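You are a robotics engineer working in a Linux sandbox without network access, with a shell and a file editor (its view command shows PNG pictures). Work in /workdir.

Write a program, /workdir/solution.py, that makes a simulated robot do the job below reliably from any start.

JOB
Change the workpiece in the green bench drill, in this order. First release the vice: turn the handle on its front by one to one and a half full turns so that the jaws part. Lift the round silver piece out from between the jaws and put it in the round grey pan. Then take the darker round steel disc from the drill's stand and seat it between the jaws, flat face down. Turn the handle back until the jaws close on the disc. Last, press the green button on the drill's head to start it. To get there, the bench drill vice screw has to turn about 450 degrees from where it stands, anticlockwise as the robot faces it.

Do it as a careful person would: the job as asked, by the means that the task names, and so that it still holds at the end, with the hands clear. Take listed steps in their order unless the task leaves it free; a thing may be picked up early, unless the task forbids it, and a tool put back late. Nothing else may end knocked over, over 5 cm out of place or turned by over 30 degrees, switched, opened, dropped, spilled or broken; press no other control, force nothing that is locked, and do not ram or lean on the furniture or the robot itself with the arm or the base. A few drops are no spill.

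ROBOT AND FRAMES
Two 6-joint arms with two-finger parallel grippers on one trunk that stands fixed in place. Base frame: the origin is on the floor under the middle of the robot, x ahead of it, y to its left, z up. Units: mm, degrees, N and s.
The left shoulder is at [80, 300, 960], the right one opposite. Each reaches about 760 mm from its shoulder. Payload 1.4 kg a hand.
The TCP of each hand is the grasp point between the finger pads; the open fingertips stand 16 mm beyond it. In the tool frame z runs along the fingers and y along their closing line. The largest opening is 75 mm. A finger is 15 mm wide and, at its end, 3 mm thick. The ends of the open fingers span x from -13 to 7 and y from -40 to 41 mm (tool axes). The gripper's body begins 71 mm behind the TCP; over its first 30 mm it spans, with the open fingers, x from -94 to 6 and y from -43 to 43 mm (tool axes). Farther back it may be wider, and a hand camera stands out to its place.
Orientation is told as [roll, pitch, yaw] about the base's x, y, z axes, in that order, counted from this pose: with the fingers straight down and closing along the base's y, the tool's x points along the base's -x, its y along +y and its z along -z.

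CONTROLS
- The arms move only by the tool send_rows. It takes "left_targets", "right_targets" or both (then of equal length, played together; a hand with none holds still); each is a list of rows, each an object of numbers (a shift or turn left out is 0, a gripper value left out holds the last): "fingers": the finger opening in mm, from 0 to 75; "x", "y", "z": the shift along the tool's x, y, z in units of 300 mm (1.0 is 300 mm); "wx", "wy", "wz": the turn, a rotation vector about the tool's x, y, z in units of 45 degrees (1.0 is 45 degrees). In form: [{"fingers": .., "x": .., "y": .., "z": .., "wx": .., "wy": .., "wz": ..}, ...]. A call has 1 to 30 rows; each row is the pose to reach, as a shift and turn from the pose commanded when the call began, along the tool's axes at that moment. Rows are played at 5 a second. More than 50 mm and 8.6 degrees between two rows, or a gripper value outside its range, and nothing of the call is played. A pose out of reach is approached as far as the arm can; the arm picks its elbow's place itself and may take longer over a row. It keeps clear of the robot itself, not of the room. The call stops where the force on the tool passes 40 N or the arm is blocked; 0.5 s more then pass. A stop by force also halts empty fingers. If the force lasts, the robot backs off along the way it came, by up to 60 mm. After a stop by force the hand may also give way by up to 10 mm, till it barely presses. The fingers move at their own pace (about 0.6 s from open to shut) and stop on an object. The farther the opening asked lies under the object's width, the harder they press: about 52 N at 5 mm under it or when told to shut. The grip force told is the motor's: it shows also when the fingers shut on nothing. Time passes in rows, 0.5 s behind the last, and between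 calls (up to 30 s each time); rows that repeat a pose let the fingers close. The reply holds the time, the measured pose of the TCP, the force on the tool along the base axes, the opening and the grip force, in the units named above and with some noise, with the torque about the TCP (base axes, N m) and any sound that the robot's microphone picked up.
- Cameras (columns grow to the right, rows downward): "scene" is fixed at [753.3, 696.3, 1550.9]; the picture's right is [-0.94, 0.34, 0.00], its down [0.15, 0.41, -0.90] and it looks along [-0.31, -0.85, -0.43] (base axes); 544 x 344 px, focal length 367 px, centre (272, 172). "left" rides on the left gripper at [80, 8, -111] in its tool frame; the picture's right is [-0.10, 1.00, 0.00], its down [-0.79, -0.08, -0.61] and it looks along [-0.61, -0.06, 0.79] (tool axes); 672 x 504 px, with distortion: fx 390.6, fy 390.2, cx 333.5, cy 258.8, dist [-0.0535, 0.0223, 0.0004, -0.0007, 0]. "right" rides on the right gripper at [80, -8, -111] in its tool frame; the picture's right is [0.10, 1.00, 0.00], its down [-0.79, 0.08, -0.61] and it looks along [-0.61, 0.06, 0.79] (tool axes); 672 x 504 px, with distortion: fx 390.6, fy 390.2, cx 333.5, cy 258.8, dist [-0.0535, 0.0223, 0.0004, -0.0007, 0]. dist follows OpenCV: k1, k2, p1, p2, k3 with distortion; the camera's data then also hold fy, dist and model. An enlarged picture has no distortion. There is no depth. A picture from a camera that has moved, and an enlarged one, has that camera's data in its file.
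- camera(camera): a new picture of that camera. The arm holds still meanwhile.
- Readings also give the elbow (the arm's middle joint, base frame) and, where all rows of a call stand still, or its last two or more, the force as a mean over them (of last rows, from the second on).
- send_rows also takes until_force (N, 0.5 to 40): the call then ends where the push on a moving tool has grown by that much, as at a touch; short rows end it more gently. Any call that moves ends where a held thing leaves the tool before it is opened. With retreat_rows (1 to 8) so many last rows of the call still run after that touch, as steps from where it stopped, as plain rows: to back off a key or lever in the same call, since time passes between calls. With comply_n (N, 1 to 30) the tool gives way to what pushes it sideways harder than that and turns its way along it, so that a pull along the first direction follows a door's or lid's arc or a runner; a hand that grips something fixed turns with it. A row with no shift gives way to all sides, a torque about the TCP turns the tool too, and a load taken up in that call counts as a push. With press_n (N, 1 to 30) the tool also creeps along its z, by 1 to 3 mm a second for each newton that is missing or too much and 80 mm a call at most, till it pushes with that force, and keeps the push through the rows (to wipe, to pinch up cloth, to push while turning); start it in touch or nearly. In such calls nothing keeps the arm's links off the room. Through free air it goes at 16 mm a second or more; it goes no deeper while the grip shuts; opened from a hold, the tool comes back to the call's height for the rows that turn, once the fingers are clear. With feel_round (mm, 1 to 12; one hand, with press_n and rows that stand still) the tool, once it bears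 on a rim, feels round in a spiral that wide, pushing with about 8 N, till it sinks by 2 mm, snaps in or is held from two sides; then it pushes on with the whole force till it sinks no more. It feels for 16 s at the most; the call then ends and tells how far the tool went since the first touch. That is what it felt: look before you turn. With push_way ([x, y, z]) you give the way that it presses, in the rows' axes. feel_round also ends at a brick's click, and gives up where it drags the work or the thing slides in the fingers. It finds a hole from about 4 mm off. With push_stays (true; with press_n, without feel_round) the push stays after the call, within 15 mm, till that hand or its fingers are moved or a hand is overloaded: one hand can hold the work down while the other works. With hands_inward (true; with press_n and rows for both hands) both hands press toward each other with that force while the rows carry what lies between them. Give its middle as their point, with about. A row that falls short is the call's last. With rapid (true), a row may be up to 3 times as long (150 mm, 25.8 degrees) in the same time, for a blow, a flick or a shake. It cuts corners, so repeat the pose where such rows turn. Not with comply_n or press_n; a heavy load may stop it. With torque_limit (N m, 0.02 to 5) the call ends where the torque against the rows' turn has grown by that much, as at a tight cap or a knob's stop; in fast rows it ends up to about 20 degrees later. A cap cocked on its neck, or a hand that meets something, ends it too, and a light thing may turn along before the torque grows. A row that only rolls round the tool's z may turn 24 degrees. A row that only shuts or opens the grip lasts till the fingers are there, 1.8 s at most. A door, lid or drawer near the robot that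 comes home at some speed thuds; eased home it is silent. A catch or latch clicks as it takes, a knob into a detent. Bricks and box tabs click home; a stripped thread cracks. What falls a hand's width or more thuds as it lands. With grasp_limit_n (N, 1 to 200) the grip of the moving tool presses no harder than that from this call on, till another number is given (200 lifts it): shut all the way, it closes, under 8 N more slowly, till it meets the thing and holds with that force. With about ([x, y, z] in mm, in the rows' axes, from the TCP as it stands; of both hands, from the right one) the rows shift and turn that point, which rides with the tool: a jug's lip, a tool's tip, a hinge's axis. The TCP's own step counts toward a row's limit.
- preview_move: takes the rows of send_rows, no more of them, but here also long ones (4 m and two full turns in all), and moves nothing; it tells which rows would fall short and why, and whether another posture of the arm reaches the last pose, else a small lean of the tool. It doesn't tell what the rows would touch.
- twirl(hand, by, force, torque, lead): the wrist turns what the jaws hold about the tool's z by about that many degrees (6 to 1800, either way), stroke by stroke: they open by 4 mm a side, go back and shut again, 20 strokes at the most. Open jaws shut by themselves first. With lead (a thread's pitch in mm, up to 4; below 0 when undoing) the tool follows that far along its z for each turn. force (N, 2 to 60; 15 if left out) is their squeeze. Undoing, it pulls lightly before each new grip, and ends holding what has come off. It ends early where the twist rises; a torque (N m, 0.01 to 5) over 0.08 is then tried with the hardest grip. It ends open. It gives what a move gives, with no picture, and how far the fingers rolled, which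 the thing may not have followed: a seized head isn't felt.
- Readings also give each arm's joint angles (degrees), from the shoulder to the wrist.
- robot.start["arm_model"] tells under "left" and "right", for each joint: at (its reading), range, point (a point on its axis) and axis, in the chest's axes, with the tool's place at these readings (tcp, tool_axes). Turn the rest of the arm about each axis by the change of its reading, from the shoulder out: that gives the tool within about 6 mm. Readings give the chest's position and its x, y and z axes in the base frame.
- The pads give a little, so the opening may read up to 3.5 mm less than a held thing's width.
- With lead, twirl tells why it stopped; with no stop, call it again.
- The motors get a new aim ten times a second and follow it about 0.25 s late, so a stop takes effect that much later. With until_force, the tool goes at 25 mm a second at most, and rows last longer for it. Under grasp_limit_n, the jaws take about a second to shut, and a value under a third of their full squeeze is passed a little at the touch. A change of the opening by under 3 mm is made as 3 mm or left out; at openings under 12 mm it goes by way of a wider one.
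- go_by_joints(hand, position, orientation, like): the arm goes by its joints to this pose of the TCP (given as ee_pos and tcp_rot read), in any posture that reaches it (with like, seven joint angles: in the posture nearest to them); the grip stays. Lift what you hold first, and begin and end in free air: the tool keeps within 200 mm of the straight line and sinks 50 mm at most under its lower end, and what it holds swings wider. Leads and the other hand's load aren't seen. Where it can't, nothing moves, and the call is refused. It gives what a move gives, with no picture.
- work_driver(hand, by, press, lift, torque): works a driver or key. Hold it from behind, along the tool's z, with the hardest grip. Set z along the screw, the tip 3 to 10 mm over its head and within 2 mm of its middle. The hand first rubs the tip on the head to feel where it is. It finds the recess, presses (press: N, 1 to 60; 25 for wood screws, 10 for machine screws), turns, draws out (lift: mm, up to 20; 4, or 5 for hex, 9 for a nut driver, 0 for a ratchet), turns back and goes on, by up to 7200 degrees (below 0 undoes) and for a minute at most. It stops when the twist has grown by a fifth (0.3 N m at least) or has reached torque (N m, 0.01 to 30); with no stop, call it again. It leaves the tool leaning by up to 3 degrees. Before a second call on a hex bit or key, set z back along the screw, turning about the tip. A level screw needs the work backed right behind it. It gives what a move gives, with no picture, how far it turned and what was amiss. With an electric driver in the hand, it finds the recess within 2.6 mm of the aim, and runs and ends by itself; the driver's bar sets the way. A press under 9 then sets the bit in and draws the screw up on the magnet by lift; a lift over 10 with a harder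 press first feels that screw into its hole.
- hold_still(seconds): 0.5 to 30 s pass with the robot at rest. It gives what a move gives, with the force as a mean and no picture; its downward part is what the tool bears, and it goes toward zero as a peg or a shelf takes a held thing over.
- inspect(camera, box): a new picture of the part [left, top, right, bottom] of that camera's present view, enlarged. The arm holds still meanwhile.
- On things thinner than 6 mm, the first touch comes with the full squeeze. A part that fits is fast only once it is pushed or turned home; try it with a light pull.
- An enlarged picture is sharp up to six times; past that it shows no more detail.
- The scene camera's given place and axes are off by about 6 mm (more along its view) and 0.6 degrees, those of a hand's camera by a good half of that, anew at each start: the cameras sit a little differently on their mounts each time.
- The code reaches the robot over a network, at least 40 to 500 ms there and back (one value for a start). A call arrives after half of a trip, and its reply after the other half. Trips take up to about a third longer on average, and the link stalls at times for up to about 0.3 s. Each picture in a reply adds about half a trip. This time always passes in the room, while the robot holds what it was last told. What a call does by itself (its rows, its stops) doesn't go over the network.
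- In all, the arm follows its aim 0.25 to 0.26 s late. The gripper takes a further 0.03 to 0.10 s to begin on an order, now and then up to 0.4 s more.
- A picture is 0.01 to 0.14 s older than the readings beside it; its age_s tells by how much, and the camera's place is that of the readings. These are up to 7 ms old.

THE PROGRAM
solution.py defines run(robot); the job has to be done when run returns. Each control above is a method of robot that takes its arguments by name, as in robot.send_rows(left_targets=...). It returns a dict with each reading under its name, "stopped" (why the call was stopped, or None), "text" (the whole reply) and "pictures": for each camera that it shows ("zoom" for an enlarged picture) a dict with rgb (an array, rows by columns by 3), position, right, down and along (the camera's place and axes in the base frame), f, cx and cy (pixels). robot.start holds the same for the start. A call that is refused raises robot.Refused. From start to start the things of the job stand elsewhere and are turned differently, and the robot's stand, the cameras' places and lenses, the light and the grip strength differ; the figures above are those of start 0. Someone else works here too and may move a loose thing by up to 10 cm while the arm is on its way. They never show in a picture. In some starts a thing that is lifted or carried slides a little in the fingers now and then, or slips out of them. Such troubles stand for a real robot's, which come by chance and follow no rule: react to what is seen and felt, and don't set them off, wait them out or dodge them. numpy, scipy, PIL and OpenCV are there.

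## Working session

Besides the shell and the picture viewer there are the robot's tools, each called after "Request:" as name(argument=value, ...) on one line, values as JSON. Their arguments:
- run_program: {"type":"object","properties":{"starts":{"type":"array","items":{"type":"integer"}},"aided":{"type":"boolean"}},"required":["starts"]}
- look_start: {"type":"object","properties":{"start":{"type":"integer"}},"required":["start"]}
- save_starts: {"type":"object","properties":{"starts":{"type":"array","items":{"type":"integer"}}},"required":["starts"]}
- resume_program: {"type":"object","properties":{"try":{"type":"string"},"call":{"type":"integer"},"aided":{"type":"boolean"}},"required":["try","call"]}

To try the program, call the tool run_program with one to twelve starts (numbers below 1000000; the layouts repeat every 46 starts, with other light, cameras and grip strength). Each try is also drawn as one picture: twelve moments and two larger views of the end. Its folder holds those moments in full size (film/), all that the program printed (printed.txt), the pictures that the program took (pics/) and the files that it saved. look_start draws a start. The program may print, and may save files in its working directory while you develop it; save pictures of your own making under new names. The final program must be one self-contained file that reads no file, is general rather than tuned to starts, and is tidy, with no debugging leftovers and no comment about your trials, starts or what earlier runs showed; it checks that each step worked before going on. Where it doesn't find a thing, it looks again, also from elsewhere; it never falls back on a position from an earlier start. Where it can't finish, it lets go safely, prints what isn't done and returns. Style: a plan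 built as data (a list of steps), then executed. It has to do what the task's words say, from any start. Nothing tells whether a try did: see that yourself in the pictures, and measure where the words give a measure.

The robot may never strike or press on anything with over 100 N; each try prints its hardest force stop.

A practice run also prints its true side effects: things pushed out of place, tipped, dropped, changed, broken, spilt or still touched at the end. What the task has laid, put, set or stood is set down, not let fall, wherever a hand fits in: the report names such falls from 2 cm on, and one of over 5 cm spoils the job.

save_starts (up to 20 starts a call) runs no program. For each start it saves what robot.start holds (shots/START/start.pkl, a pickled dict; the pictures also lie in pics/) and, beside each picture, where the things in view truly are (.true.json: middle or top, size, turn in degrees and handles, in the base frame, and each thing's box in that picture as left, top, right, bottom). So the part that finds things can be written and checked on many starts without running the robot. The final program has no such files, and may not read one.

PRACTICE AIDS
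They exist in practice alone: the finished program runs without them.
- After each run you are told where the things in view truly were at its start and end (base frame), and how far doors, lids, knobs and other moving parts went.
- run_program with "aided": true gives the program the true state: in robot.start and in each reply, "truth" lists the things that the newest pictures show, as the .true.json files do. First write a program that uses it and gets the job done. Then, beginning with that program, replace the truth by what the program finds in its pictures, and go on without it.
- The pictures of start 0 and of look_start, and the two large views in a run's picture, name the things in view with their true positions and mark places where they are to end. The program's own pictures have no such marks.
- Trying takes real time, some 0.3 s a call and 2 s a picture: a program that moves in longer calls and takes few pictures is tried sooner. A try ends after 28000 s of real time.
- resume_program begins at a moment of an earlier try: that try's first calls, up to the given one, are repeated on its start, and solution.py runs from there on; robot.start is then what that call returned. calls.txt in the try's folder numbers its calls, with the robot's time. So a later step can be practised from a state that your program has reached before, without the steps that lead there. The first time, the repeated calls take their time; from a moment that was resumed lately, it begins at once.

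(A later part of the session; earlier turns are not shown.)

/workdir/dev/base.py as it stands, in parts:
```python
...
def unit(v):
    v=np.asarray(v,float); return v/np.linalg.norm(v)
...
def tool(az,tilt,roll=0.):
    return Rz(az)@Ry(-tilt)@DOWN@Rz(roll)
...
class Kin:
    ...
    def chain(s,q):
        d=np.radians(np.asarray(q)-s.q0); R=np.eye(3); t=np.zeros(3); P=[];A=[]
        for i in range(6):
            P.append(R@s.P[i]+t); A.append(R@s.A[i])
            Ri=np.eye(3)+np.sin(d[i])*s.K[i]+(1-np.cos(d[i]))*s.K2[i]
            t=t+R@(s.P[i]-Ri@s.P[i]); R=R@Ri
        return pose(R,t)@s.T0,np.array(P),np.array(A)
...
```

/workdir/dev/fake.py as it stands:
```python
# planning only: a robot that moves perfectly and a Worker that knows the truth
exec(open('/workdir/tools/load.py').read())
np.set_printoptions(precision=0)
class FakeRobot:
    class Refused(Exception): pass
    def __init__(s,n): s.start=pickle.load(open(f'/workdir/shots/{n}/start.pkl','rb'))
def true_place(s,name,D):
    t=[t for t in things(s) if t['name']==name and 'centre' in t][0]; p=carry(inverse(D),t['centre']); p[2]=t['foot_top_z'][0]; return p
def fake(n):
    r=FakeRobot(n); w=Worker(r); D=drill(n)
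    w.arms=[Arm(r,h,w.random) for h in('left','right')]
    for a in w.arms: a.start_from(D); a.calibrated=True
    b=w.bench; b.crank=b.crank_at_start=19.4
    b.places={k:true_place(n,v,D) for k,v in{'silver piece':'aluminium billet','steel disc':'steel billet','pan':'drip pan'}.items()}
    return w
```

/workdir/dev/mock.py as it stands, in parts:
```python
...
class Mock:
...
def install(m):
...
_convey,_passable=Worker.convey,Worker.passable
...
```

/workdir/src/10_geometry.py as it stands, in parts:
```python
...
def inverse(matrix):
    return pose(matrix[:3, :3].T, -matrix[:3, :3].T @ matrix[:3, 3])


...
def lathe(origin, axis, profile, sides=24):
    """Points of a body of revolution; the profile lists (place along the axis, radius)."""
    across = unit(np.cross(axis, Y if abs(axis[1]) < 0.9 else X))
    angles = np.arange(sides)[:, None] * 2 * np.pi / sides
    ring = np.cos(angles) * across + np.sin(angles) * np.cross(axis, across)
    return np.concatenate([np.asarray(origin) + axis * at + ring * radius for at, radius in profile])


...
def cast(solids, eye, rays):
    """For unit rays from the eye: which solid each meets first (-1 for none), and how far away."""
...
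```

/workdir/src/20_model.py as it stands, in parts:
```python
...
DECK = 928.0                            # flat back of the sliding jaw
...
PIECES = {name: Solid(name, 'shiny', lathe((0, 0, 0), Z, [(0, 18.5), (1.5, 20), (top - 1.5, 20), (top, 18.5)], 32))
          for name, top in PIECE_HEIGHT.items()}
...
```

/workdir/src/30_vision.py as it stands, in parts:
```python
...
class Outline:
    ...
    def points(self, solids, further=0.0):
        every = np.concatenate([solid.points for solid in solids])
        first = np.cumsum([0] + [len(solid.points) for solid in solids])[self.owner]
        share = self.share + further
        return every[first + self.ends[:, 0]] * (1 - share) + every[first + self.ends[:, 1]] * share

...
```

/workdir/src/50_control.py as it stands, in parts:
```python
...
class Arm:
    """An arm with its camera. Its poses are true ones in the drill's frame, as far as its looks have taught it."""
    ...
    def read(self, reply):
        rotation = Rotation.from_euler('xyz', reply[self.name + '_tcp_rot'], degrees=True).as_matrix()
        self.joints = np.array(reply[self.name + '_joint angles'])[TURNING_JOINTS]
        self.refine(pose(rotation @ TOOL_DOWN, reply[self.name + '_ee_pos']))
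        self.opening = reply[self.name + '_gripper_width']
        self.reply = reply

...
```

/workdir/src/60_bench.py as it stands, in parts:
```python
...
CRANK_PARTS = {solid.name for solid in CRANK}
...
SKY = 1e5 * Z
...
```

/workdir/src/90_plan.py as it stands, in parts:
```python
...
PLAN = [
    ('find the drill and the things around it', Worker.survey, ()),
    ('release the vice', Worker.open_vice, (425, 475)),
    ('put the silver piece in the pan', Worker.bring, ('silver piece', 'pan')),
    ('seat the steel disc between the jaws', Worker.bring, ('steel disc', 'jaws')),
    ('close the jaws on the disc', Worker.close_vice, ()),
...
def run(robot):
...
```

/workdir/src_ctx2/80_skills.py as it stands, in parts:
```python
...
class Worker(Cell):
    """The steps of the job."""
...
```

View /workdir/runs/033_start254/film.png

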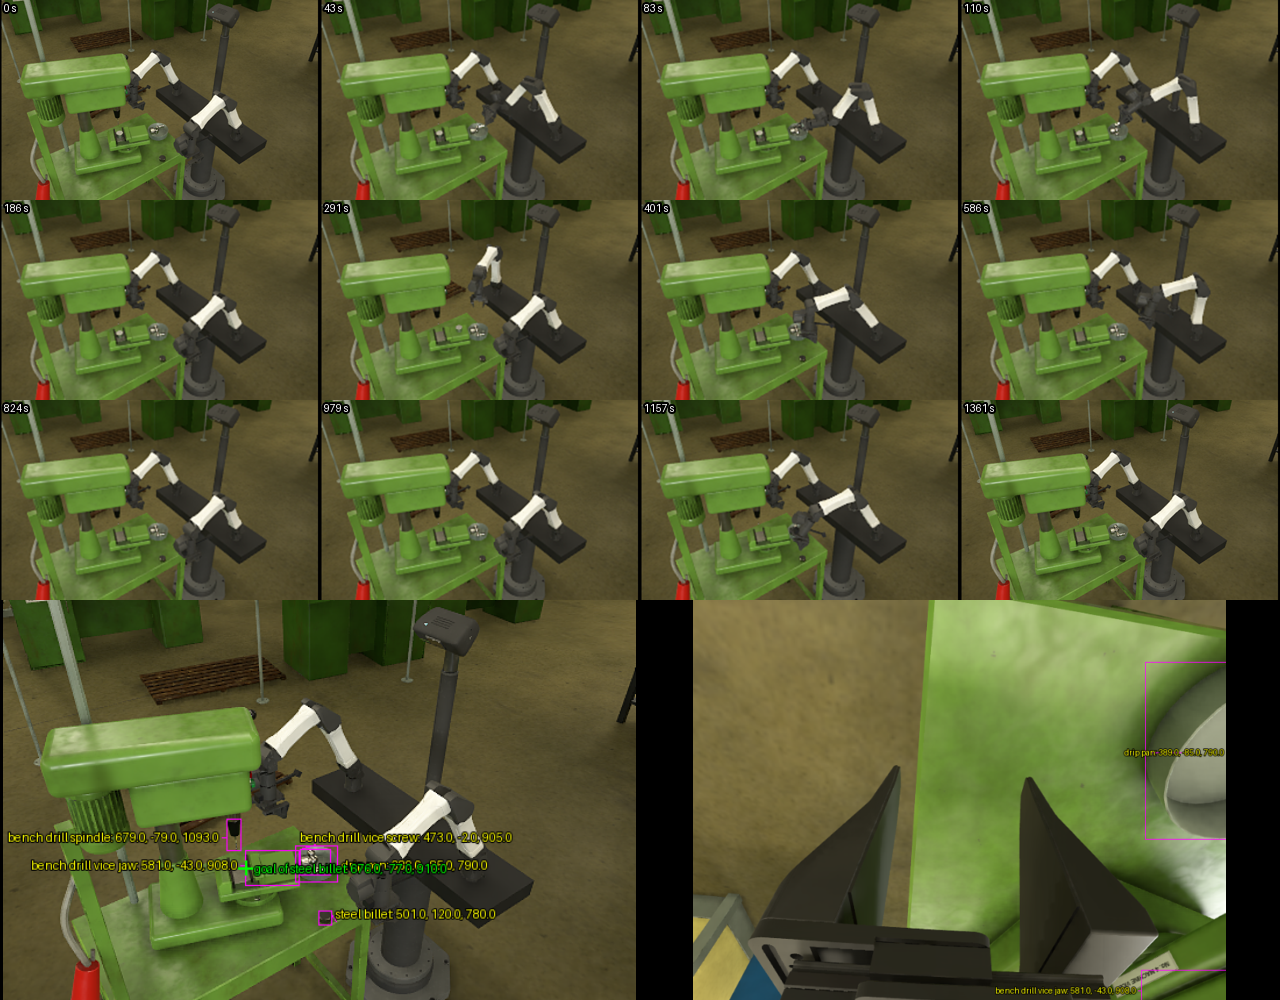

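```bash
cd /workdir && cat > dev/mock4.py <<'EOF'
# what the carried piece passes over, row by row (mock robot)
__name__='x'; exec(open('/workdir/dev/mock.py').read())
def kind(b,foot):
    solids=[s for s in b.solids() if s.points[:,2].min()<DECK]
    pts=foot+lathe(-SKY,Z,[(0,.1),(0,7),(0,14),(0,21)],16)
    idx,d=cast(solids,SKY,unit(pts)); d=d-np.linalg.norm(pts,axis=1); d=np.minimum(d,800)
    flat=np.ptp(d[:32])<4 and d.min()>d[:32].min()-4
    if flat: return '.' if d.min()<45 else 'P' if solids[idx[0]].name=='pan' else '_' if d.min()<110 else '='
    n=solids[idx[d.argmin()]].name
    if np.median(d)<75 and d.max()<80: return ','
    return {'pan':'R','base':'B','stand':'F'}.get(n,'C' if n in CRANK_PARTS|{'hub','neck','collar'} else 'D' if n in PIECES else 'V')
_follow=Arm.follow
def follow(arm,postures,*a,**k):
    if arm.held and W[0].rec is not None:
        for q in postures: f=(arm.chain(q)[0]@inverse(W[0].grip))[:3,3]; W[0].rec.append(kind(W[0].bench,f)); W[0].feet.append(f)
        W[0].rec.append(' '); W[0].corners.append(f.round().astype(int).tolist())
    return _follow(arm,postures,*a,**k)
Arm.follow=follow; W=[None]
def convey(w,arm,*a):
    w.rec,w.corners,w.feet=[],[],[(arm.tool()@inverse(w.grip))[:3,3]]; r=_convey(w,arm,*a)
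    if np.ptp(np.array(w.feet)[:,2])>70:
        P=np.concatenate([np.linspace(p,q,int(np.linalg.norm(q-p)/2+.5),False) for p,q in zip(w.feet,w.feet[1:])]); c=collections.Counter(kind(w.bench,p) for p in P)
        bad=2*sum(c[k] for k in 'PRBFCDV'); rows=sum(k in 'PRBFCDV' for k in w.rec); S[arm.held.name].append((bad,rows,2*c['=']))
        _print(w.n,arm.held.name[:6],arm.name[0],'bad mm',bad,'rows',rows,''.join(w.rec),*([w.corners] if '-v' in sys.argv else []),flush=True)
    w.rec=None; return r
Worker.convey=convey; _init=Worker.__init__
def init(w,r): _init(w,r); W[0]=w; w.rec=None; w.n=r.n
Worker.__init__=init; _print=print; S=collections.defaultdict(list); PLAN[:]=PLAN[:4]
for a in sys.argv[1:]:
    if a.isdigit():
        m=Mock(int(a)); m.n=a; install(m); print=lambda *x:None if x[0]=='done:' else _print(a,*x); run(m)
_print({k:np.mean(v,0).round(1).tolist() for k,v in S.items()},'cpu',round(time.process_time()))
EOF
export OMP_NUM_THREADS=1; (timeout 570 python dev/mock4.py -v 15 0 1 3 4 17 > /tmp/m1.txt 2>&1 & timeout 570 python dev/mock4.py -v 24 10 16 19 31 39 > /tmp/m2.txt 2>&1; wait; cat /tmp/m1.txt /tmp/m2.txt)
```

```text
15 silver r bad mm 116 rows 7 .VV========== ===_ ____RRRRR  [[-155, -251, 942], [-155, -251, 864], [-305, -191, 864]]
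15 steel  l bad mm 42 rows 3 ._ _____ ___==== =VVV.... .  [[-284, 92, 824], [-194, 92, 824], [-194, 92, 944], [-121, 0, 944], [-121, 0, 939]]
0 silver r bad mm 178 rows 9 .VVBBBR= ===__ R,,PP,  [[-124, -159, 940], [-124, -159, 845], [-244, -159, 845]]
0 steel  r bad mm 96 rows 5 .___==== ===CCCCV... .  [[-322, -25, 944], [-121, 0, 944], [-121, 0, 939]]
1 silver r bad mm 236 rows 14 ...VVPPPPRRR RRRRR  [[-270, -158, 945], [-270, -158, 864]]
1 steel  r bad mm 92 rows 5 ._ _____ __==== ===CCCCV... .  [[-357, 88, 824], [-327, -2, 824], [-327, -2, 944], [-121, 0, 944], [-121, 0, 939]]
3 silver r bad mm 54 rows 3 .VV=R===== ===___ __,,,,  [[-147, -193, 946], [-147, -193, 845], [-237, -133, 845]]
3 steel  l bad mm 46 rows 3 ._ ___ __==== ==VVV... .  [[-235, 140, 824], [-205, 110, 824], [-205, 110, 944], [-121, 0, 944], [-121, 0, 939]]
4 silver r bad mm 100 rows 8 ...VVVRRR======= ====_ ___RR  [[-155, -181, 951], [-155, -181, 864], [-245, -151, 864]]
4 steel  l bad mm 40 rows 2 .____==== ===VV... .  [[-248, 89, 944], [-121, 0, 944], [-121, 0, 939]]
17 silver r bad mm 96 rows 7 ..VCCCCC=== ===__ ____F  [[-324, -1, 944], [-324, -1, 855], [-354, -91, 855]]
17 steel  r bad mm 34 rows 4 .....______ ____ _==== ==VVVV...... .  [[-188, 156, 845], [-188, 96, 845], [-188, 96, 944], [-146, 0, 944], [-146, 0, 939]]
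{'silver piece': [130.0, 8.0, 126.3], 'steel disc': [58.3, 3.7, 108.0]} cpu 158
24 silver r bad mm 114 rows 6 ..VV===== ===___ _R,,PPP,  [[-161, -159, 948], [-161, -159, 845], [-311, -129, 845]]
24 steel  l bad mm 42 rows 3 ._ ___ __==== =VVV... .  [[-237, 125, 824], [-207, 95, 824], [-207, 95, 944], [-121, 0, 944], [-121, 0, 939]]
10 silver r bad mm 134 rows 6 ..VV=RRR==== ===__ __R,,,  [[-234, -199, 944], [-234, -199, 845], [-294, -109, 845]]
10 steel  r bad mm 134 rows 7 .____==== =CCCCCCV... .  [[-334, 35, 944], [-121, 0, 944], [-121, 0, 939]]
16 silver r bad mm 132 rows 7 ..V========== ===__ _____RRRRRF  [[-164, -254, 948], [-164, -254, 855], [-344, -164, 855]]
16 steel  r bad mm 124 rows 7 .___==== ==CCCCCVV... .  [[-336, 63, 944], [-121, 0, 944], [-121, 0, 939]]
19 silver r bad mm 84 rows 4 ..VVBB===== ===__ _______  [[-121, -202, 944], [-121, -202, 854], [-241, -142, 854]]
19 steel  r bad mm 96 rows 6 .___==== ====CCCCCV.. .  [[-339, -6, 944], [-146, 0, 944], [-146, 0, 939]]
31 silver r bad mm 108 rows 7 ..VCCCCC=== ====_ ___R  [[-320, -20, 946], [-320, -20, 864], [-320, -80, 864]]
31 steel  r bad mm 42 rows 4 .___==== VVVV.... .  [[-171, 83, 944], [-121, 0, 944], [-121, 0, 939]]
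39 silver r bad mm 134 rows 8 .VVVBBB=== ===_ _____RR  [[-87, -185, 943], [-87, -185, 864], [-207, -155, 864]]
39 steel  l bad mm 98 rows 4 ._ _____ ___==== ===CCC.V.. .  [[-338, 96, 824], [-338, 6, 824], [-338, 6, 944], [-146, 0, 944], [-146, 0, 939]]
{'silver piece': [117.7, 6.3, 152.3], 'steel disc': [89.3, 5.2, 109.0]} cpu 145
```

```bash
cd /workdir && md5sum solution.py dev/final_a.py && cat src/*.py | md5sum && wc -l solution.py && ls
```

```text
9a664dfde05dba528d421fefae86bafb  solution.py
9a664dfde05dba528d421fefae86bafb  dev/final_a.py
9a664dfde05dba528d421fefae86bafb  -
1980 solution.py
build.sh
dev
pics
runs
shots
solution.py
src
src_ctx2
src_ctx3
src_ctx4
src_ctx5
src_ctx6
src_ctx7
src_ctx8
src_ctx9
start0
tools
v
```

Request:
run_program(starts=[263,265,266,267,268,270,271,272,273,274,275])

```text
start 263: the program ran to its end; ended at 522 s after 285 calls; force stops 0; side effects: none; picture: runs/034_start263/film.png
truly, at the start (base frame, mm): bench drill vice screw middle [513.0, -57.0, 908.0], turned to 450.0 degrees (shut -2700.0, open 4095.0); aluminium billet middle [711.0, 35.0, 924.0], turned -135.0 degrees; drip pan top [564.0, -177.0, 774.0], turned 156.0 degrees; steel billet middle [517.0, -35.0, 780.0], turned -36.0 degrees; bench drill vice top [709.0, 34.0, 910.0], turned -65.0 degrees; bench drill start button middle [651.0, 32.0, 1240.0], slid to -0.0 (shut 0.0, open 4.0); drip pan middle [564.0, -177.0, 790.0], turned 156.0 degrees; bench drill vice jaw middle [623.0, -6.0, 908.0], slid to 5.0 (shut -30.0, open 46.0)
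truly, at the end (base frame, mm): bench drill vice screw middle [512.0, -56.0, 905.0], turned to 712.1 degrees (shut -2700.0, open 4095.0); aluminium billet middle [572.0, -175.0, 788.0], turned -135.0 degrees; drip pan top [564.0, -177.0, 774.0], turned 155.0 degrees; steel billet middle [714.0, 34.0, 920.0], turned -21.0 degrees; bench drill vice top [709.0, 34.0, 910.0], turned -65.0 degrees; bench drill start button middle [651.0, 32.0, 1240.0], slid to -0.0 (shut 0.0, open 4.0); drip pan middle [564.0, -177.0, 790.0], turned 155.0 degrees; bench drill vice jaw middle [625.0, -5.0, 908.0], slid to 7.9 (shut -30.0, open 46.0)
truly, parts that move: bench drill vice screw turns from -2700 (shut) to 4095 (open) degrees: 450 at the start, -0.6 to 712.4 on the way, 712.1 at the end; bench drill start button slides from 0 (shut) to 4 (open) mm: -0 at the start, -0 to 2.6 on the way, -0 at the end; bench drill vice jaw slides from -30 (shut) to 46 (open) mm: 5 at the start, 0 to 7.9 on the way, 7.9 at the end; bench drill spindle turns from 0 (shut) to 360 (open) degrees: 0 at the start, 0 to 21658 on the way, 21658 at the end; bench drill quill slides from 0 (shut) to 85 (open) mm: -0 at the start, -0 to -0 on the way, 0 at the end; bench drill stop button slides from 0 (shut) to 4 (open) mm: -0 at the start, -0 to -0 on the way, -0 at the end; bench drill feed lever turns from 0 (shut) to 140 (open) degrees: -0 at the start, -0 to -0 on the way, -0 at the end
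done: find the drill and the things around it
done: release the vice
done: put the silver piece in the pan
done: seat the steel disc between the jaws
done: close the jaws on the disc
done: start the drill
done: draw the hands back

start 265: the program ran to its end; ended at 445 s after 270 calls; force stops 0; side effects: none; picture: runs/034_start265/film.png
truly, at the start (base frame, mm): bench drill vice screw middle [522.0, 47.0, 908.0], turned to 450.0 degrees (shut -2700.0, open 4095.0); aluminium billet middle [727.0, -28.0, 924.0], turned -180.0 degrees; drip pan top [465.0, -18.0, 774.0], turned 88.0 degrees; steel billet middle [472.0, 148.0, 780.0], turned 64.0 degrees; bench drill vice top [726.0, -27.0, 910.0], turned -110.0 degrees; bench drill start button middle [683.0, 12.0, 1240.0], slid to -0.0 (shut 0.0, open 4.0); drip pan middle [465.0, -18.0, 790.0], turned 88.0 degrees; bench drill vice jaw middle [636.0, 5.0, 908.0], slid to 5.0 (shut -30.0, open 46.0)
truly, at the end (base frame, mm): bench drill vice screw middle [523.0, 48.0, 905.0], turned to 712.9 degrees (shut -2700.0, open 4095.0); aluminium billet middle [472.0, -15.0, 788.0], turned -121.0 degrees; drip pan top [465.0, -18.0, 774.0], turned 88.0 degrees; steel billet middle [730.0, -28.0, 920.0], turned 93.0 degrees; bench drill vice top [726.0, -27.0, 910.0], turned -110.0 degrees; bench drill start button middle [683.0, 12.0, 1240.0], slid to -0.0 (shut 0.0, open 4.0); drip pan middle [465.0, -18.0, 790.0], turned 88.0 degrees; bench drill vice jaw middle [638.0, 4.0, 908.0], slid to 7.9 (shut -30.0, open 46.0)
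truly, parts that move: bench drill vice screw turns from -2700 (shut) to 4095 (open) degrees: 450 at the start, -0.3 to 712.9 on the way, 712.9 at the end; bench drill start button slides from 0 (shut) to 4 (open) mm: -0 at the start, -0 to 2.6 on the way, -0 at the end; bench drill vice jaw slides from -30 (shut) to 46 (open) mm: 5 at the start, -0 to 7.9 on the way, 7.9 at the end; bench drill spindle turns from 0 (shut) to 360 (open) degrees: 0 at the start, 0 to 33552.4 on the way, 33552.4 at the end; bench drill quill slides from 0 (shut) to 85 (open) mm: -0 at the start, -0 to -0 on the way, 0 at the end; bench drill feed lever turns from 0 (shut) to 140 (open) degrees: -0 at the start, -0 to -0 on the way, -0 at the end; bench drill stop button slides from 0 (shut) to 4 (open) mm: -0 at the start, -0 to -0 on the way, -0 at the end
done: find the drill and the things around it
done: release the vice
done: put the silver piece in the pan
done: seat the steel disc between the jaws
done: close the jaws on the disc
done: start the drill
done: draw the hands back

start 266: the program ran to its end; ended at 466 s after 254 calls; force stops 0; side effects: none; picture: runs/034_start266/film.png
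truly, at the start (base frame, mm): bench drill vice screw middle [522.0, -3.0, 908.0], turned to 450.0 degrees (shut -2700.0, open 4095.0); aluminium billet middle [727.0, -78.0, 924.0], turned -180.0 degrees; drip pan top [467.0, -96.0, 774.0], turned 109.0 degrees; steel billet middle [464.0, 105.0, 780.0], turned 42.0 degrees; bench drill vice top [726.0, -77.0, 910.0], turned -110.0 degrees; bench drill start button middle [683.0, -38.0, 1240.0], slid to -0.0 (shut 0.0, open 4.0); drip pan middle [467.0, -96.0, 790.0], turned 109.0 degrees; bench drill vice jaw middle [636.0, -45.0, 908.0], slid to 5.0 (shut -30.0, open 46.0); bench drill spindle middle [729.0, -79.0, 1093.0], turned to 0.0 degrees (shut 0.0, open 360.0)
truly, at the end (base frame, mm): bench drill vice screw middle [523.0, -2.0, 905.0], turned to 713.4 degrees (shut -2700.0, open 4095.0); aluminium billet middle [476.0, -93.0, 788.0], turned -180.0 degrees; drip pan top [467.0, -96.0, 774.0], turned 109.0 degrees; steel billet middle [729.0, -79.0, 920.0], turned 53.0 degrees; bench drill vice top [726.0, -77.0, 910.0], turned -110.0 degrees; bench drill start button middle [683.0, -38.0, 1240.0], slid to -0.0 (shut 0.0, open 4.0); drip pan middle [467.0, -96.0, 790.0], turned 109.0 degrees; bench drill vice jaw middle [638.0, -46.0, 908.0], slid to 7.9 (shut -30.0, open 46.0)
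truly, parts that move: bench drill vice screw turns from -2700 (shut) to 4095 (open) degrees: 450 at the start, -1.3 to 713.4 on the way, 713.4 at the end; bench drill start button slides from 0 (shut) to 4 (open) mm: -0 at the start, -0 to 2.4 on the way, -0 at the end; bench drill vice jaw slides from -30 (shut) to 46 (open) mm: 5 at the start, -0 to 7.9 on the way, 7.9 at the end; bench drill spindle turns from 0 (shut) to 360 (open) degrees: 0 at the start, 0 to 51024.5 on the way, 51024.5 at the end; bench drill quill slides from 0 (shut) to 85 (open) mm: -0 at the start, -0 to -0 on the way, 0 at the end; bench drill stop button slides from 0 (shut) to 4 (open) mm: -0 at the start, -0 to -0 on the way, -0 at the end; bench drill feed lever turns from 0 (shut) to 140 (open) degrees: -0 at the start, -0 to -0 on the way, -0 at the end
done: find the drill and the things around it
done: release the vice
done: put the silver piece in the pan
done: seat the steel disc between the jaws
done: close the jaws on the disc
done: start the drill
done: draw the hands back

start 267: the program ran to its end; ended at 522 s after 265 calls; force stops 0; side effects: none; picture: runs/034_start267/film.png
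truly, at the start (base frame, mm): bench drill vice screw middle [522.0, 47.0, 908.0], turned to 450.0 degrees (shut -2700.0, open 4095.0); aluminium billet middle [727.0, -28.0, 924.0], turned -180.0 degrees; drip pan top [484.0, -66.0, 774.0], turned 168.0 degrees; steel billet middle [507.0, 158.0, 780.0], turned -109.0 degrees; bench drill vice top [726.0, -27.0, 910.0], turned -110.0 degrees; bench drill start button middle [683.0, 12.0, 1240.0], slid to -0.0 (shut 0.0, open 4.0); drip pan middle [484.0, -66.0, 790.0], turned 168.0 degrees; bench drill vice jaw middle [636.0, 5.0, 908.0], slid to 5.0 (shut -30.0, open 46.0)
truly, at the end (base frame, mm): bench drill vice screw middle [523.0, 48.0, 905.0], turned to 713.6 degrees (shut -2700.0, open 4095.0); aluminium billet middle [492.0, -61.0, 788.0], turned -179.0 degrees; drip pan top [484.0, -66.0, 774.0], turned 168.0 degrees; steel billet middle [729.0, -29.0, 920.0], turned -50.0 degrees; bench drill vice top [726.0, -27.0, 910.0], turned -110.0 degrees; bench drill start button middle [683.0, 12.0, 1240.0], slid to -0.0 (shut 0.0, open 4.0); drip pan middle [484.0, -66.0, 790.0], turned 168.0 degrees; bench drill vice jaw middle [638.0, 4.0, 908.0], slid to 7.9 (shut -30.0, open 46.0)
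truly, parts that move: bench drill vice screw turns from -2700 (shut) to 4095 (open) degrees: 450 at the start, -3 to 713.6 on the way, 713.6 at the end; bench drill start button slides from 0 (shut) to 4 (open) mm: -0 at the start, -0 to 2.8 on the way, -0 at the end; bench drill vice jaw slides from -30 (shut) to 46 (open) mm: 5 at the start, -0 to 7.9 on the way, 7.9 at the end; bench drill spindle turns from 0 (shut) to 360 (open) degrees: 0 at the start, 0 to 23623.6 on the way, 23623.6 at the end; bench drill quill slides from 0 (shut) to 85 (open) mm: -0 at the start, -0 to -0 on the way, 0 at the end; bench drill feed lever turns from 0 (shut) to 140 (open) degrees: -0 at the start, -0 to -0 on the way, -0 at the end; bench drill stop button slides from 0 (shut) to 4 (open) mm: -0 at the start, -0 to -0 on the way, -0 at the end
done: find the drill and the things around it
done: release the vice
done: put the silver piece in the pan
setback: the fingers missed the steel disc
done: seat the steel disc between the jaws
done: close the jaws on the disc
done: start the drill
done: draw the hands back

start 268: the program ran to its end; ended at 463 s after 250 calls; force stops 0; side effects: none; picture: runs/034_start268/film.png
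truly, at the start (base frame, mm): bench drill vice screw middle [522.0, -3.0, 908.0], turned to 450.0 degrees (shut -2700.0, open 4095.0); aluminium billet middle [727.0, -78.0, 924.0], turned -180.0 degrees; drip pan top [470.0, -94.0, 774.0], turned -41.0 degrees; steel billet middle [454.0, 44.0, 780.0], turned -73.0 degrees; bench drill vice top [726.0, -77.0, 910.0], turned -110.0 degrees; bench drill start button middle [683.0, -38.0, 1240.0], slid to -0.0 (shut 0.0, open 4.0); drip pan middle [470.0, -94.0, 790.0], turned -41.0 degrees; bench drill vice jaw middle [636.0, -45.0, 908.0], slid to 5.0 (shut -30.0, open 46.0); bench drill spindle middle [729.0, -79.0, 1093.0], turned to 0.0 degrees (shut 0.0, open 360.0)
truly, at the end (base frame, mm): bench drill vice screw middle [523.0, -2.0, 905.0], turned to 713.6 degrees (shut -2700.0, open 4095.0); aluminium billet middle [479.0, -90.0, 788.0], turned 178.0 degrees; drip pan top [470.0, -94.0, 774.0], turned -41.0 degrees; steel billet middle [729.0, -80.0, 920.0], turned -60.0 degrees; bench drill vice top [726.0, -77.0, 910.0], turned -110.0 degrees; bench drill start button middle [683.0, -38.0, 1240.0], slid to -0.0 (shut 0.0, open 4.0); drip pan middle [470.0, -94.0, 790.0], turned -41.0 degrees; bench drill vice jaw middle [638.0, -46.0, 908.0], slid to 7.9 (shut -30.0, open 46.0); bench drill spindle middle [729.0, -79.0, 1093.0], turned to 66900.5 degrees (shut 0.0, open 360.0)
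truly, parts that move: bench drill vice screw turns from -2700 (shut) to 4095 (open) degrees: 450 at the start, -1 to 713.6 on the way, 713.6 at the end; bench drill start button slides from 0 (shut) to 4 (open) mm: -0 at the start, -0 to 2.6 on the way, -0 at the end; bench drill vice jaw slides from -30 (shut) to 46 (open) mm: 5 at the start, -0 to 7.9 on the way, 7.9 at the end; bench drill spindle turns from 0 (shut) to 360 (open) degrees: 0 at the start, 0 to 66900.5 on the way, 66900.5 at the end; bench drill stop button slides from 0 (shut) to 4 (open) mm: -0 at the start, -0 to -0 on the way, -0 at the end; bench drill quill slides from 0 (shut) to 85 (open) mm: -0 at the start, -0 to -0 on the way, 0 at the end; bench drill feed lever turns from 0 (shut) to 140 (open) degrees: -0 at the start, -0 to -0 on the way, -0 at the end
done: find the drill and the things around it
done: release the vice
done: put the silver piece in the pan
done: seat the steel disc between the jaws
done: close the jaws on the disc
done: start the drill
done: draw the hands back

start 270: the program ran to its end; ended at 430 s after 255 calls; force stops 0; side effects: none; picture: runs/034_start270/film.png
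truly, at the start (base frame, mm): bench drill vice screw middle [572.0, -3.0, 908.0], turned to 450.0 degrees (shut -2700.0, open 4095.0); aluminium billet middle [777.0, -78.0, 924.0], turned -180.0 degrees; drip pan top [496.0, -119.0, 774.0], turned -68.0 degrees; steel billet middle [501.0, 11.0, 780.0], turned -27.0 degrees; bench drill vice top [776.0, -77.0, 910.0], turned -110.0 degrees; bench drill start button middle [733.0, -38.0, 1240.0], slid to -0.0 (shut 0.0, open 4.0); drip pan middle [496.0, -119.0, 790.0], turned -68.0 degrees; bench drill vice jaw middle [686.0, -45.0, 908.0], slid to 5.0 (shut -30.0, open 46.0)
truly, at the end (base frame, mm): bench drill vice screw middle [573.0, -2.0, 905.0], turned to 712.5 degrees (shut -2700.0, open 4095.0); aluminium billet middle [504.0, -117.0, 788.0], turned 151.0 degrees; drip pan top [496.0, -119.0, 774.0], turned -68.0 degrees; steel billet middle [780.0, -76.0, 920.0], turned -27.0 degrees; bench drill vice top [776.0, -77.0, 910.0], turned -110.0 degrees; bench drill start button middle [733.0, -38.0, 1240.0], slid to -0.0 (shut 0.0, open 4.0); drip pan middle [496.0, -119.0, 790.0], turned -68.0 degrees; bench drill vice jaw middle [688.0, -46.0, 908.0], slid to 7.9 (shut -30.0, open 46.0)
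truly, parts that move: bench drill vice screw turns from -2700 (shut) to 4095 (open) degrees: 450 at the start, -2.3 to 712.6 on the way, 712.5 at the end; bench drill start button slides from 0 (shut) to 4 (open) mm: -0 at the start, -0 to 2.7 on the way, -0 at the end; bench drill vice jaw slides from -30 (shut) to 46 (open) mm: 5 at the start, -0 to 7.9 on the way, 7.9 at the end; bench drill spindle turns from 0 (shut) to 360 (open) degrees: 0 at the start, 0 to 32712.4 on the way, 32712.4 at the end; bench drill stop button slides from 0 (shut) to 4 (open) mm: -0 at the start, -0 to -0 on the way, -0 at the end; bench drill quill slides from 0 (shut) to 85 (open) mm: -0 at the start, -0 to -0 on the way, 0 at the end; bench drill feed lever turns from 0 (shut) to 140 (open) degrees: -0 at the start, -0 to -0 on the way, -0 at the end
done: find the drill and the things around it
done: release the vice
done: put the silver piece in the pan
done: seat the steel disc between the jaws
done: close the jaws on the disc
done: start the drill
done: draw the hands back

start 271: the program ran to its end; ended at 503 s after 251 calls; force stops 0; side effects: none; picture: runs/034_start271/film.png
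truly, at the start (base frame, mm): bench drill vice screw middle [522.0, -3.0, 908.0], turned to 450.0 degrees (shut -2700.0, open 4095.0); aluminium billet middle [727.0, -78.0, 924.0], turned -180.0 degrees; drip pan top [452.0, -66.0, 774.0], turned -120.0 degrees; steel billet middle [457.0, 106.0, 780.0], turned -59.0 degrees; bench drill vice top [726.0, -77.0, 910.0], turned -110.0 degrees; bench drill start button middle [683.0, -38.0, 1240.0], slid to -0.0 (shut 0.0, open 4.0); drip pan middle [452.0, -66.0, 790.0], turned -120.0 degrees; bench drill vice jaw middle [636.0, -45.0, 908.0], slid to 5.0 (shut -30.0, open 46.0); bench drill spindle middle [729.0, -79.0, 1093.0], turned to 0.0 degrees (shut 0.0, open 360.0)
truly, at the end (base frame, mm): bench drill vice screw middle [523.0, -2.0, 905.0], turned to 712.4 degrees (shut -2700.0, open 4095.0); aluminium billet middle [457.0, -62.0, 788.0], turned 179.0 degrees; drip pan top [452.0, -66.0, 774.0], turned -120.0 degrees; steel billet middle [729.0, -80.0, 920.0], turned -47.0 degrees; bench drill vice top [726.0, -77.0, 910.0], turned -110.0 degrees; bench drill start button middle [683.0, -38.0, 1240.0], slid to -0.0 (shut 0.0, open 4.0); drip pan middle [452.0, -66.0, 790.0], turned -120.0 degrees; bench drill vice jaw middle [638.0, -46.0, 908.0], slid to 7.9 (shut -30.0, open 46.0); bench drill spindle middle [729.0, -79.0, 1093.0], turned to 84137.3 degrees (shut 0.0, open 360.0)
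truly, parts that move: bench drill vice screw turns from -2700 (shut) to 4095 (open) degrees: 450 at the start, 0.4 to 712.4 on the way, 712.4 at the end; bench drill start button slides from 0 (shut) to 4 (open) mm: -0 at the start, -0 to 3.1 on the way, -0 at the end; bench drill vice jaw slides from -30 (shut) to 46 (open) mm: 5 at the start, 0 to 7.9 on the way, 7.9 at the end; bench drill spindle turns from 0 (shut) to 360 (open) degrees: 0 at the start, 0 to 84137.3 on the way, 84137.3 at the end; bench drill stop button slides from 0 (shut) to 4 (open) mm: -0 at the start, -0 to -0 on the way, -0 at the end; bench drill quill slides from 0 (shut) to 85 (open) mm: -0 at the start, -0 to -0 on the way, 0 at the end; bench drill feed lever turns from 0 (shut) to 140 (open) degrees: -0 at the start, -0 to -0 on the way, -0 at the end
done: find the drill and the things around it
done: release the vice
done: put the silver piece in the pan
done: seat the steel disc between the jaws
done: close the jaws on the disc
done: start the drill
done: draw the hands back

start 272: the program ran to its end; ended at 445 s after 271 calls; force stops 0; side effects: none; picture: runs/034_start272/film.png
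truly, at the start (base frame, mm): bench drill vice screw middle [472.0, -53.0, 908.0], turned to 450.0 degrees (shut -2700.0, open 4095.0); aluminium billet middle [677.0, -128.0, 924.0], turned -180.0 degrees; drip pan top [441.0, -150.0, 774.0], turned 173.0 degrees; steel billet middle [510.0, 41.0, 780.0], turned -30.0 degrees; bench drill vice top [676.0, -127.0, 910.0], turned -110.0 degrees; bench drill start button middle [633.0, -88.0, 1240.0], slid to -0.0 (shut 0.0, open 4.0); drip pan middle [441.0, -150.0, 790.0], turned 173.0 degrees; bench drill vice jaw middle [586.0, -95.0, 908.0], slid to 5.0 (shut -30.0, open 46.0); bench drill spindle middle [679.0, -129.0, 1093.0], turned to 0.0 degrees (shut 0.0, open 360.0)
truly, at the end (base frame, mm): bench drill vice screw middle [473.0, -52.0, 905.0], turned to 712.9 degrees (shut -2700.0, open 4095.0); aluminium billet middle [447.0, -148.0, 788.0], turned -103.0 degrees; drip pan top [441.0, -150.0, 774.0], turned 173.0 degrees; steel billet middle [680.0, -126.0, 920.0], turned 15.0 degrees; bench drill vice top [676.0, -127.0, 910.0], turned -110.0 degrees; bench drill start button middle [633.0, -88.0, 1240.0], slid to -0.0 (shut 0.0, open 4.0); drip pan middle [441.0, -150.0, 790.0], turned 173.0 degrees; bench drill vice jaw middle [588.0, -96.0, 908.0], slid to 7.9 (shut -30.0, open 46.0); bench drill spindle middle [679.0, -129.0, 1093.0], turned to 89765.3 degrees (shut 0.0, open 360.0); bench drill quill middle [679.0, -129.0, 1175.0], slid to 0.0 (shut 0.0, open 85.0)
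truly, parts that move: bench drill vice screw turns from -2700 (shut) to 4095 (open) degrees: 450 at the start, -0.1 to 712.9 on the way, 712.9 at the end; bench drill start button slides from 0 (shut) to 4 (open) mm: -0 at the start, -0 to 2.8 on the way, -0 at the end; bench drill vice jaw slides from -30 (shut) to 46 (open) mm: 5 at the start, -0 to 7.9 on the way, 7.9 at the end; bench drill spindle turns from 0 (shut) to 360 (open) degrees: 0 at the start, 0 to 89765.3 on the way, 89765.3 at the end; bench drill quill slides from 0 (shut) to 85 (open) mm: -0 at the start, -0 to -0 on the way, 0 at the end; bench drill stop button slides from 0 (shut) to 4 (open) mm: -0 at the start, -0 to -0 on the way, -0 at the end; bench drill feed lever turns from 0 (shut) to 140 (open) degrees: -0 at the start, -0 to -0 on the way, -0 at the end
done: find the drill and the things around it
done: release the vice
done: put the silver piece in the pan
done: seat the steel disc between the jaws
done: close the jaws on the disc
done: start the drill
done: draw the hands back

start 273: the program ran to its end; ended at 449 s after 246 calls; force stops 0; side effects: none; picture: runs/034_start273/film.png
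truly, at the start (base frame, mm): bench drill vice screw middle [522.0, -3.0, 908.0], turned to 450.0 degrees (shut -2700.0, open 4095.0); aluminium billet middle [727.0, -78.0, 924.0], turned -180.0 degrees; drip pan top [526.0, -103.0, 774.0], turned -96.0 degrees; steel billet middle [441.0, 16.0, 780.0], turned -122.0 degrees; bench drill vice top [726.0, -77.0, 910.0], turned -110.0 degrees; bench drill start button middle [683.0, -38.0, 1240.0], slid to -0.0 (shut 0.0, open 4.0); drip pan middle [526.0, -103.0, 790.0], turned -96.0 degrees; bench drill vice jaw middle [636.0, -45.0, 908.0], slid to 5.0 (shut -30.0, open 46.0); bench drill spindle middle [729.0, -79.0, 1093.0], turned to 0.0 degrees (shut 0.0, open 360.0)
truly, at the end (base frame, mm): bench drill vice screw middle [523.0, -2.0, 905.0], turned to 711.1 degrees (shut -2700.0, open 4095.0); aluminium billet middle [530.0, -100.0, 788.0], turned -151.0 degrees; drip pan top [526.0, -103.0, 774.0], turned -96.0 degrees; steel billet middle [729.0, -80.0, 920.0], turned -119.0 degrees; bench drill vice top [726.0, -77.0, 910.0], turned -110.0 degrees; bench drill start button middle [683.0, -38.0, 1240.0], slid to -0.0 (shut 0.0, open 4.0); drip pan middle [526.0, -103.0, 790.0], turned -96.0 degrees; bench drill vice jaw middle [638.0, -46.0, 908.0], slid to 7.9 (shut -30.0, open 46.0); bench drill spindle middle [729.0, -79.0, 1093.0], turned to 66127.7 degrees (shut 0.0, open 360.0)
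truly, parts that move: bench drill vice screw turns from -2700 (shut) to 4095 (open) degrees: 450 at the start, -3.6 to 711.2 on the way, 711.1 at the end; bench drill start button slides from 0 (shut) to 4 (open) mm: -0 at the start, -0 to 2.9 on the way, -0 at the end; bench drill vice jaw slides from -30 (shut) to 46 (open) mm: 5 at the start, -0 to 7.9 on the way, 7.9 at the end; bench drill spindle turns from 0 (shut) to 360 (open) degrees: 0 at the start, 0 to 66127.7 on the way, 66127.7 at the end; bench drill stop button slides from 0 (shut) to 4 (open) mm: -0 at the start, -0 to -0 on the way, -0 at the end; bench drill quill slides from 0 (shut) to 85 (open) mm: -0 at the start, -0 to -0 on the way, 0 at the end; bench drill feed lever turns from 0 (shut) to 140 (open) degrees: -0 at the start, -0 to -0 on the way, -0 at the end
done: find the drill and the things around it
done: release the vice
done: put the silver piece in the pan
done: seat the steel disc between the jaws
done: close the jaws on the disc
done: start the drill
done: draw the hands back

start 274: the program ran to its end; ended at 440 s after 268 calls; force stops 0; side effects: none; picture: runs/034_start274/film.png
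truly, at the start (base frame, mm): bench drill vice screw middle [522.0, -3.0, 908.0], turned to 450.0 degrees (shut -2700.0, open 4095.0); aluminium billet middle [727.0, -78.0, 924.0], turned -180.0 degrees; drip pan top [481.0, -69.0, 774.0], turned 98.0 degrees; steel billet middle [425.0, 59.0, 780.0], turned -29.0 degrees; bench drill vice top [726.0, -77.0, 910.0], turned -110.0 degrees; bench drill start button middle [683.0, -38.0, 1240.0], slid to -0.0 (shut 0.0, open 4.0); drip pan middle [481.0, -69.0, 790.0], turned 98.0 degrees; bench drill vice jaw middle [636.0, -45.0, 908.0], slid to 5.0 (shut -30.0, open 46.0); bench drill spindle middle [729.0, -79.0, 1093.0], turned to 0.0 degrees (shut 0.0, open 360.0)
truly, at the end (base frame, mm): bench drill vice screw middle [523.0, -2.0, 905.0], turned to 713.1 degrees (shut -2700.0, open 4095.0); aluminium billet middle [484.0, -65.0, 788.0], turned -150.0 degrees; drip pan top [481.0, -69.0, 774.0], turned 98.0 degrees; steel billet middle [730.0, -77.0, 920.0], turned -30.0 degrees; bench drill vice top [726.0, -77.0, 910.0], turned -110.0 degrees; bench drill start button middle [683.0, -38.0, 1240.0], slid to -0.0 (shut 0.0, open 4.0); drip pan middle [481.0, -69.0, 790.0], turned 98.0 degrees; bench drill vice jaw middle [638.0, -46.0, 908.0], slid to 7.9 (shut -30.0, open 46.0); bench drill spindle middle [729.0, -79.0, 1093.0], turned to 83666.9 degrees (shut 0.0, open 360.0)
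truly, parts that move: bench drill vice screw turns from -2700 (shut) to 4095 (open) degrees: 450 at the start, 0.8 to 713.2 on the way, 713.1 at the end; bench drill start button slides from 0 (shut) to 4 (open) mm: -0 at the start, -0 to 2.8 on the way, -0 at the end; bench drill vice jaw slides from -30 (shut) to 46 (open) mm: 5 at the start, 0 to 7.9 on the way, 7.9 at the end; bench drill spindle turns from 0 (shut) to 360 (open) degrees: 0 at the start, 0 to 83666.9 on the way, 83666.9 at the end; bench drill stop button slides from 0 (shut) to 4 (open) mm: -0 at the start, -0 to -0 on the way, -0 at the end; bench drill feed lever turns from 0 (shut) to 140 (open) degrees: -0 at the start, -0 to -0 on the way, -0 at the end; bench drill quill slides from 0 (shut) to 85 (open) mm: -0 at the start, -0 to -0 on the way, 0 at the end
done: find the drill and the things around it
done: release the vice
done: put the silver piece in the pan
done: seat the steel disc between the jaws
done: close the jaws on the disc
done: start the drill
done: draw the hands back

start 275: the program ran to its end; ended at 501 s after 289 calls; force stops 0; side effects: none; picture: runs/034_start275/film.png
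truly, at the start (base frame, mm): bench drill vice screw middle [572.0, -3.0, 908.0], turned to 450.0 degrees (shut -2700.0, open 4095.0); aluminium billet middle [777.0, -78.0, 924.0], turned -180.0 degrees; drip pan top [514.0, -121.0, 774.0], turned 7.0 degrees; steel billet middle [451.0, 33.0, 780.0], turned -81.0 degrees; bench drill vice top [776.0, -77.0, 910.0], turned -110.0 degrees; bench drill start button middle [733.0, -38.0, 1240.0], slid to -0.0 (shut 0.0, open 4.0); drip pan middle [514.0, -121.0, 790.0], turned 7.0 degrees; bench drill vice jaw middle [686.0, -45.0, 908.0], slid to 5.0 (shut -30.0, open 46.0)
truly, at the end (base frame, mm): bench drill vice screw middle [573.0, -2.0, 905.0], turned to 711.4 degrees (shut -2700.0, open 4095.0); aluminium billet middle [526.0, -115.0, 788.0], turned 109.0 degrees; drip pan top [514.0, -121.0, 774.0], turned 7.0 degrees; steel billet middle [780.0, -77.0, 920.0], turned -36.0 degrees; bench drill vice top [776.0, -77.0, 910.0], turned -110.0 degrees; bench drill start button middle [733.0, -38.0, 1240.0], slid to -0.0 (shut 0.0, open 4.0); drip pan middle [514.0, -121.0, 790.0], turned 7.0 degrees; bench drill vice jaw middle [688.0, -46.0, 908.0], slid to 7.9 (shut -30.0, open 46.0)
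truly, parts that move: bench drill vice screw turns from -2700 (shut) to 4095 (open) degrees: 450 at the start, 4.3 to 711.5 on the way, 711.4 at the end; bench drill start button slides from 0 (shut) to 4 (open) mm: -0 at the start, -0 to 3.3 on the way, -0 at the end; bench drill vice jaw slides from -30 (shut) to 46 (open) mm: 5 at the start, 0 to 7.9 on the way, 7.9 at the end; bench drill spindle turns from 0 (shut) to 360 (open) degrees: 0 at the start, 0 to 38155.6 on the way, 38155.6 at the end; bench drill stop button slides from 0 (shut) to 4 (open) mm: -0 at the start, -0 to -0 on the way, -0 at the end; bench drill quill slides from 0 (shut) to 85 (open) mm: -0 at the start, -0 to -0 on the way, 0 at the end; bench drill feed lever turns from 0 (shut) to 140 (open) degrees: -0 at the start, -0 to -0 on the way, -0 at the end
done: find the drill and the things around it
done: release the vice
setback: the fingers missed the silver piece
done: put the silver piece in the pan
done: seat the steel disc between the jaws
done: close the jaws on the disc
done: start the drill
done: draw the hands back
```

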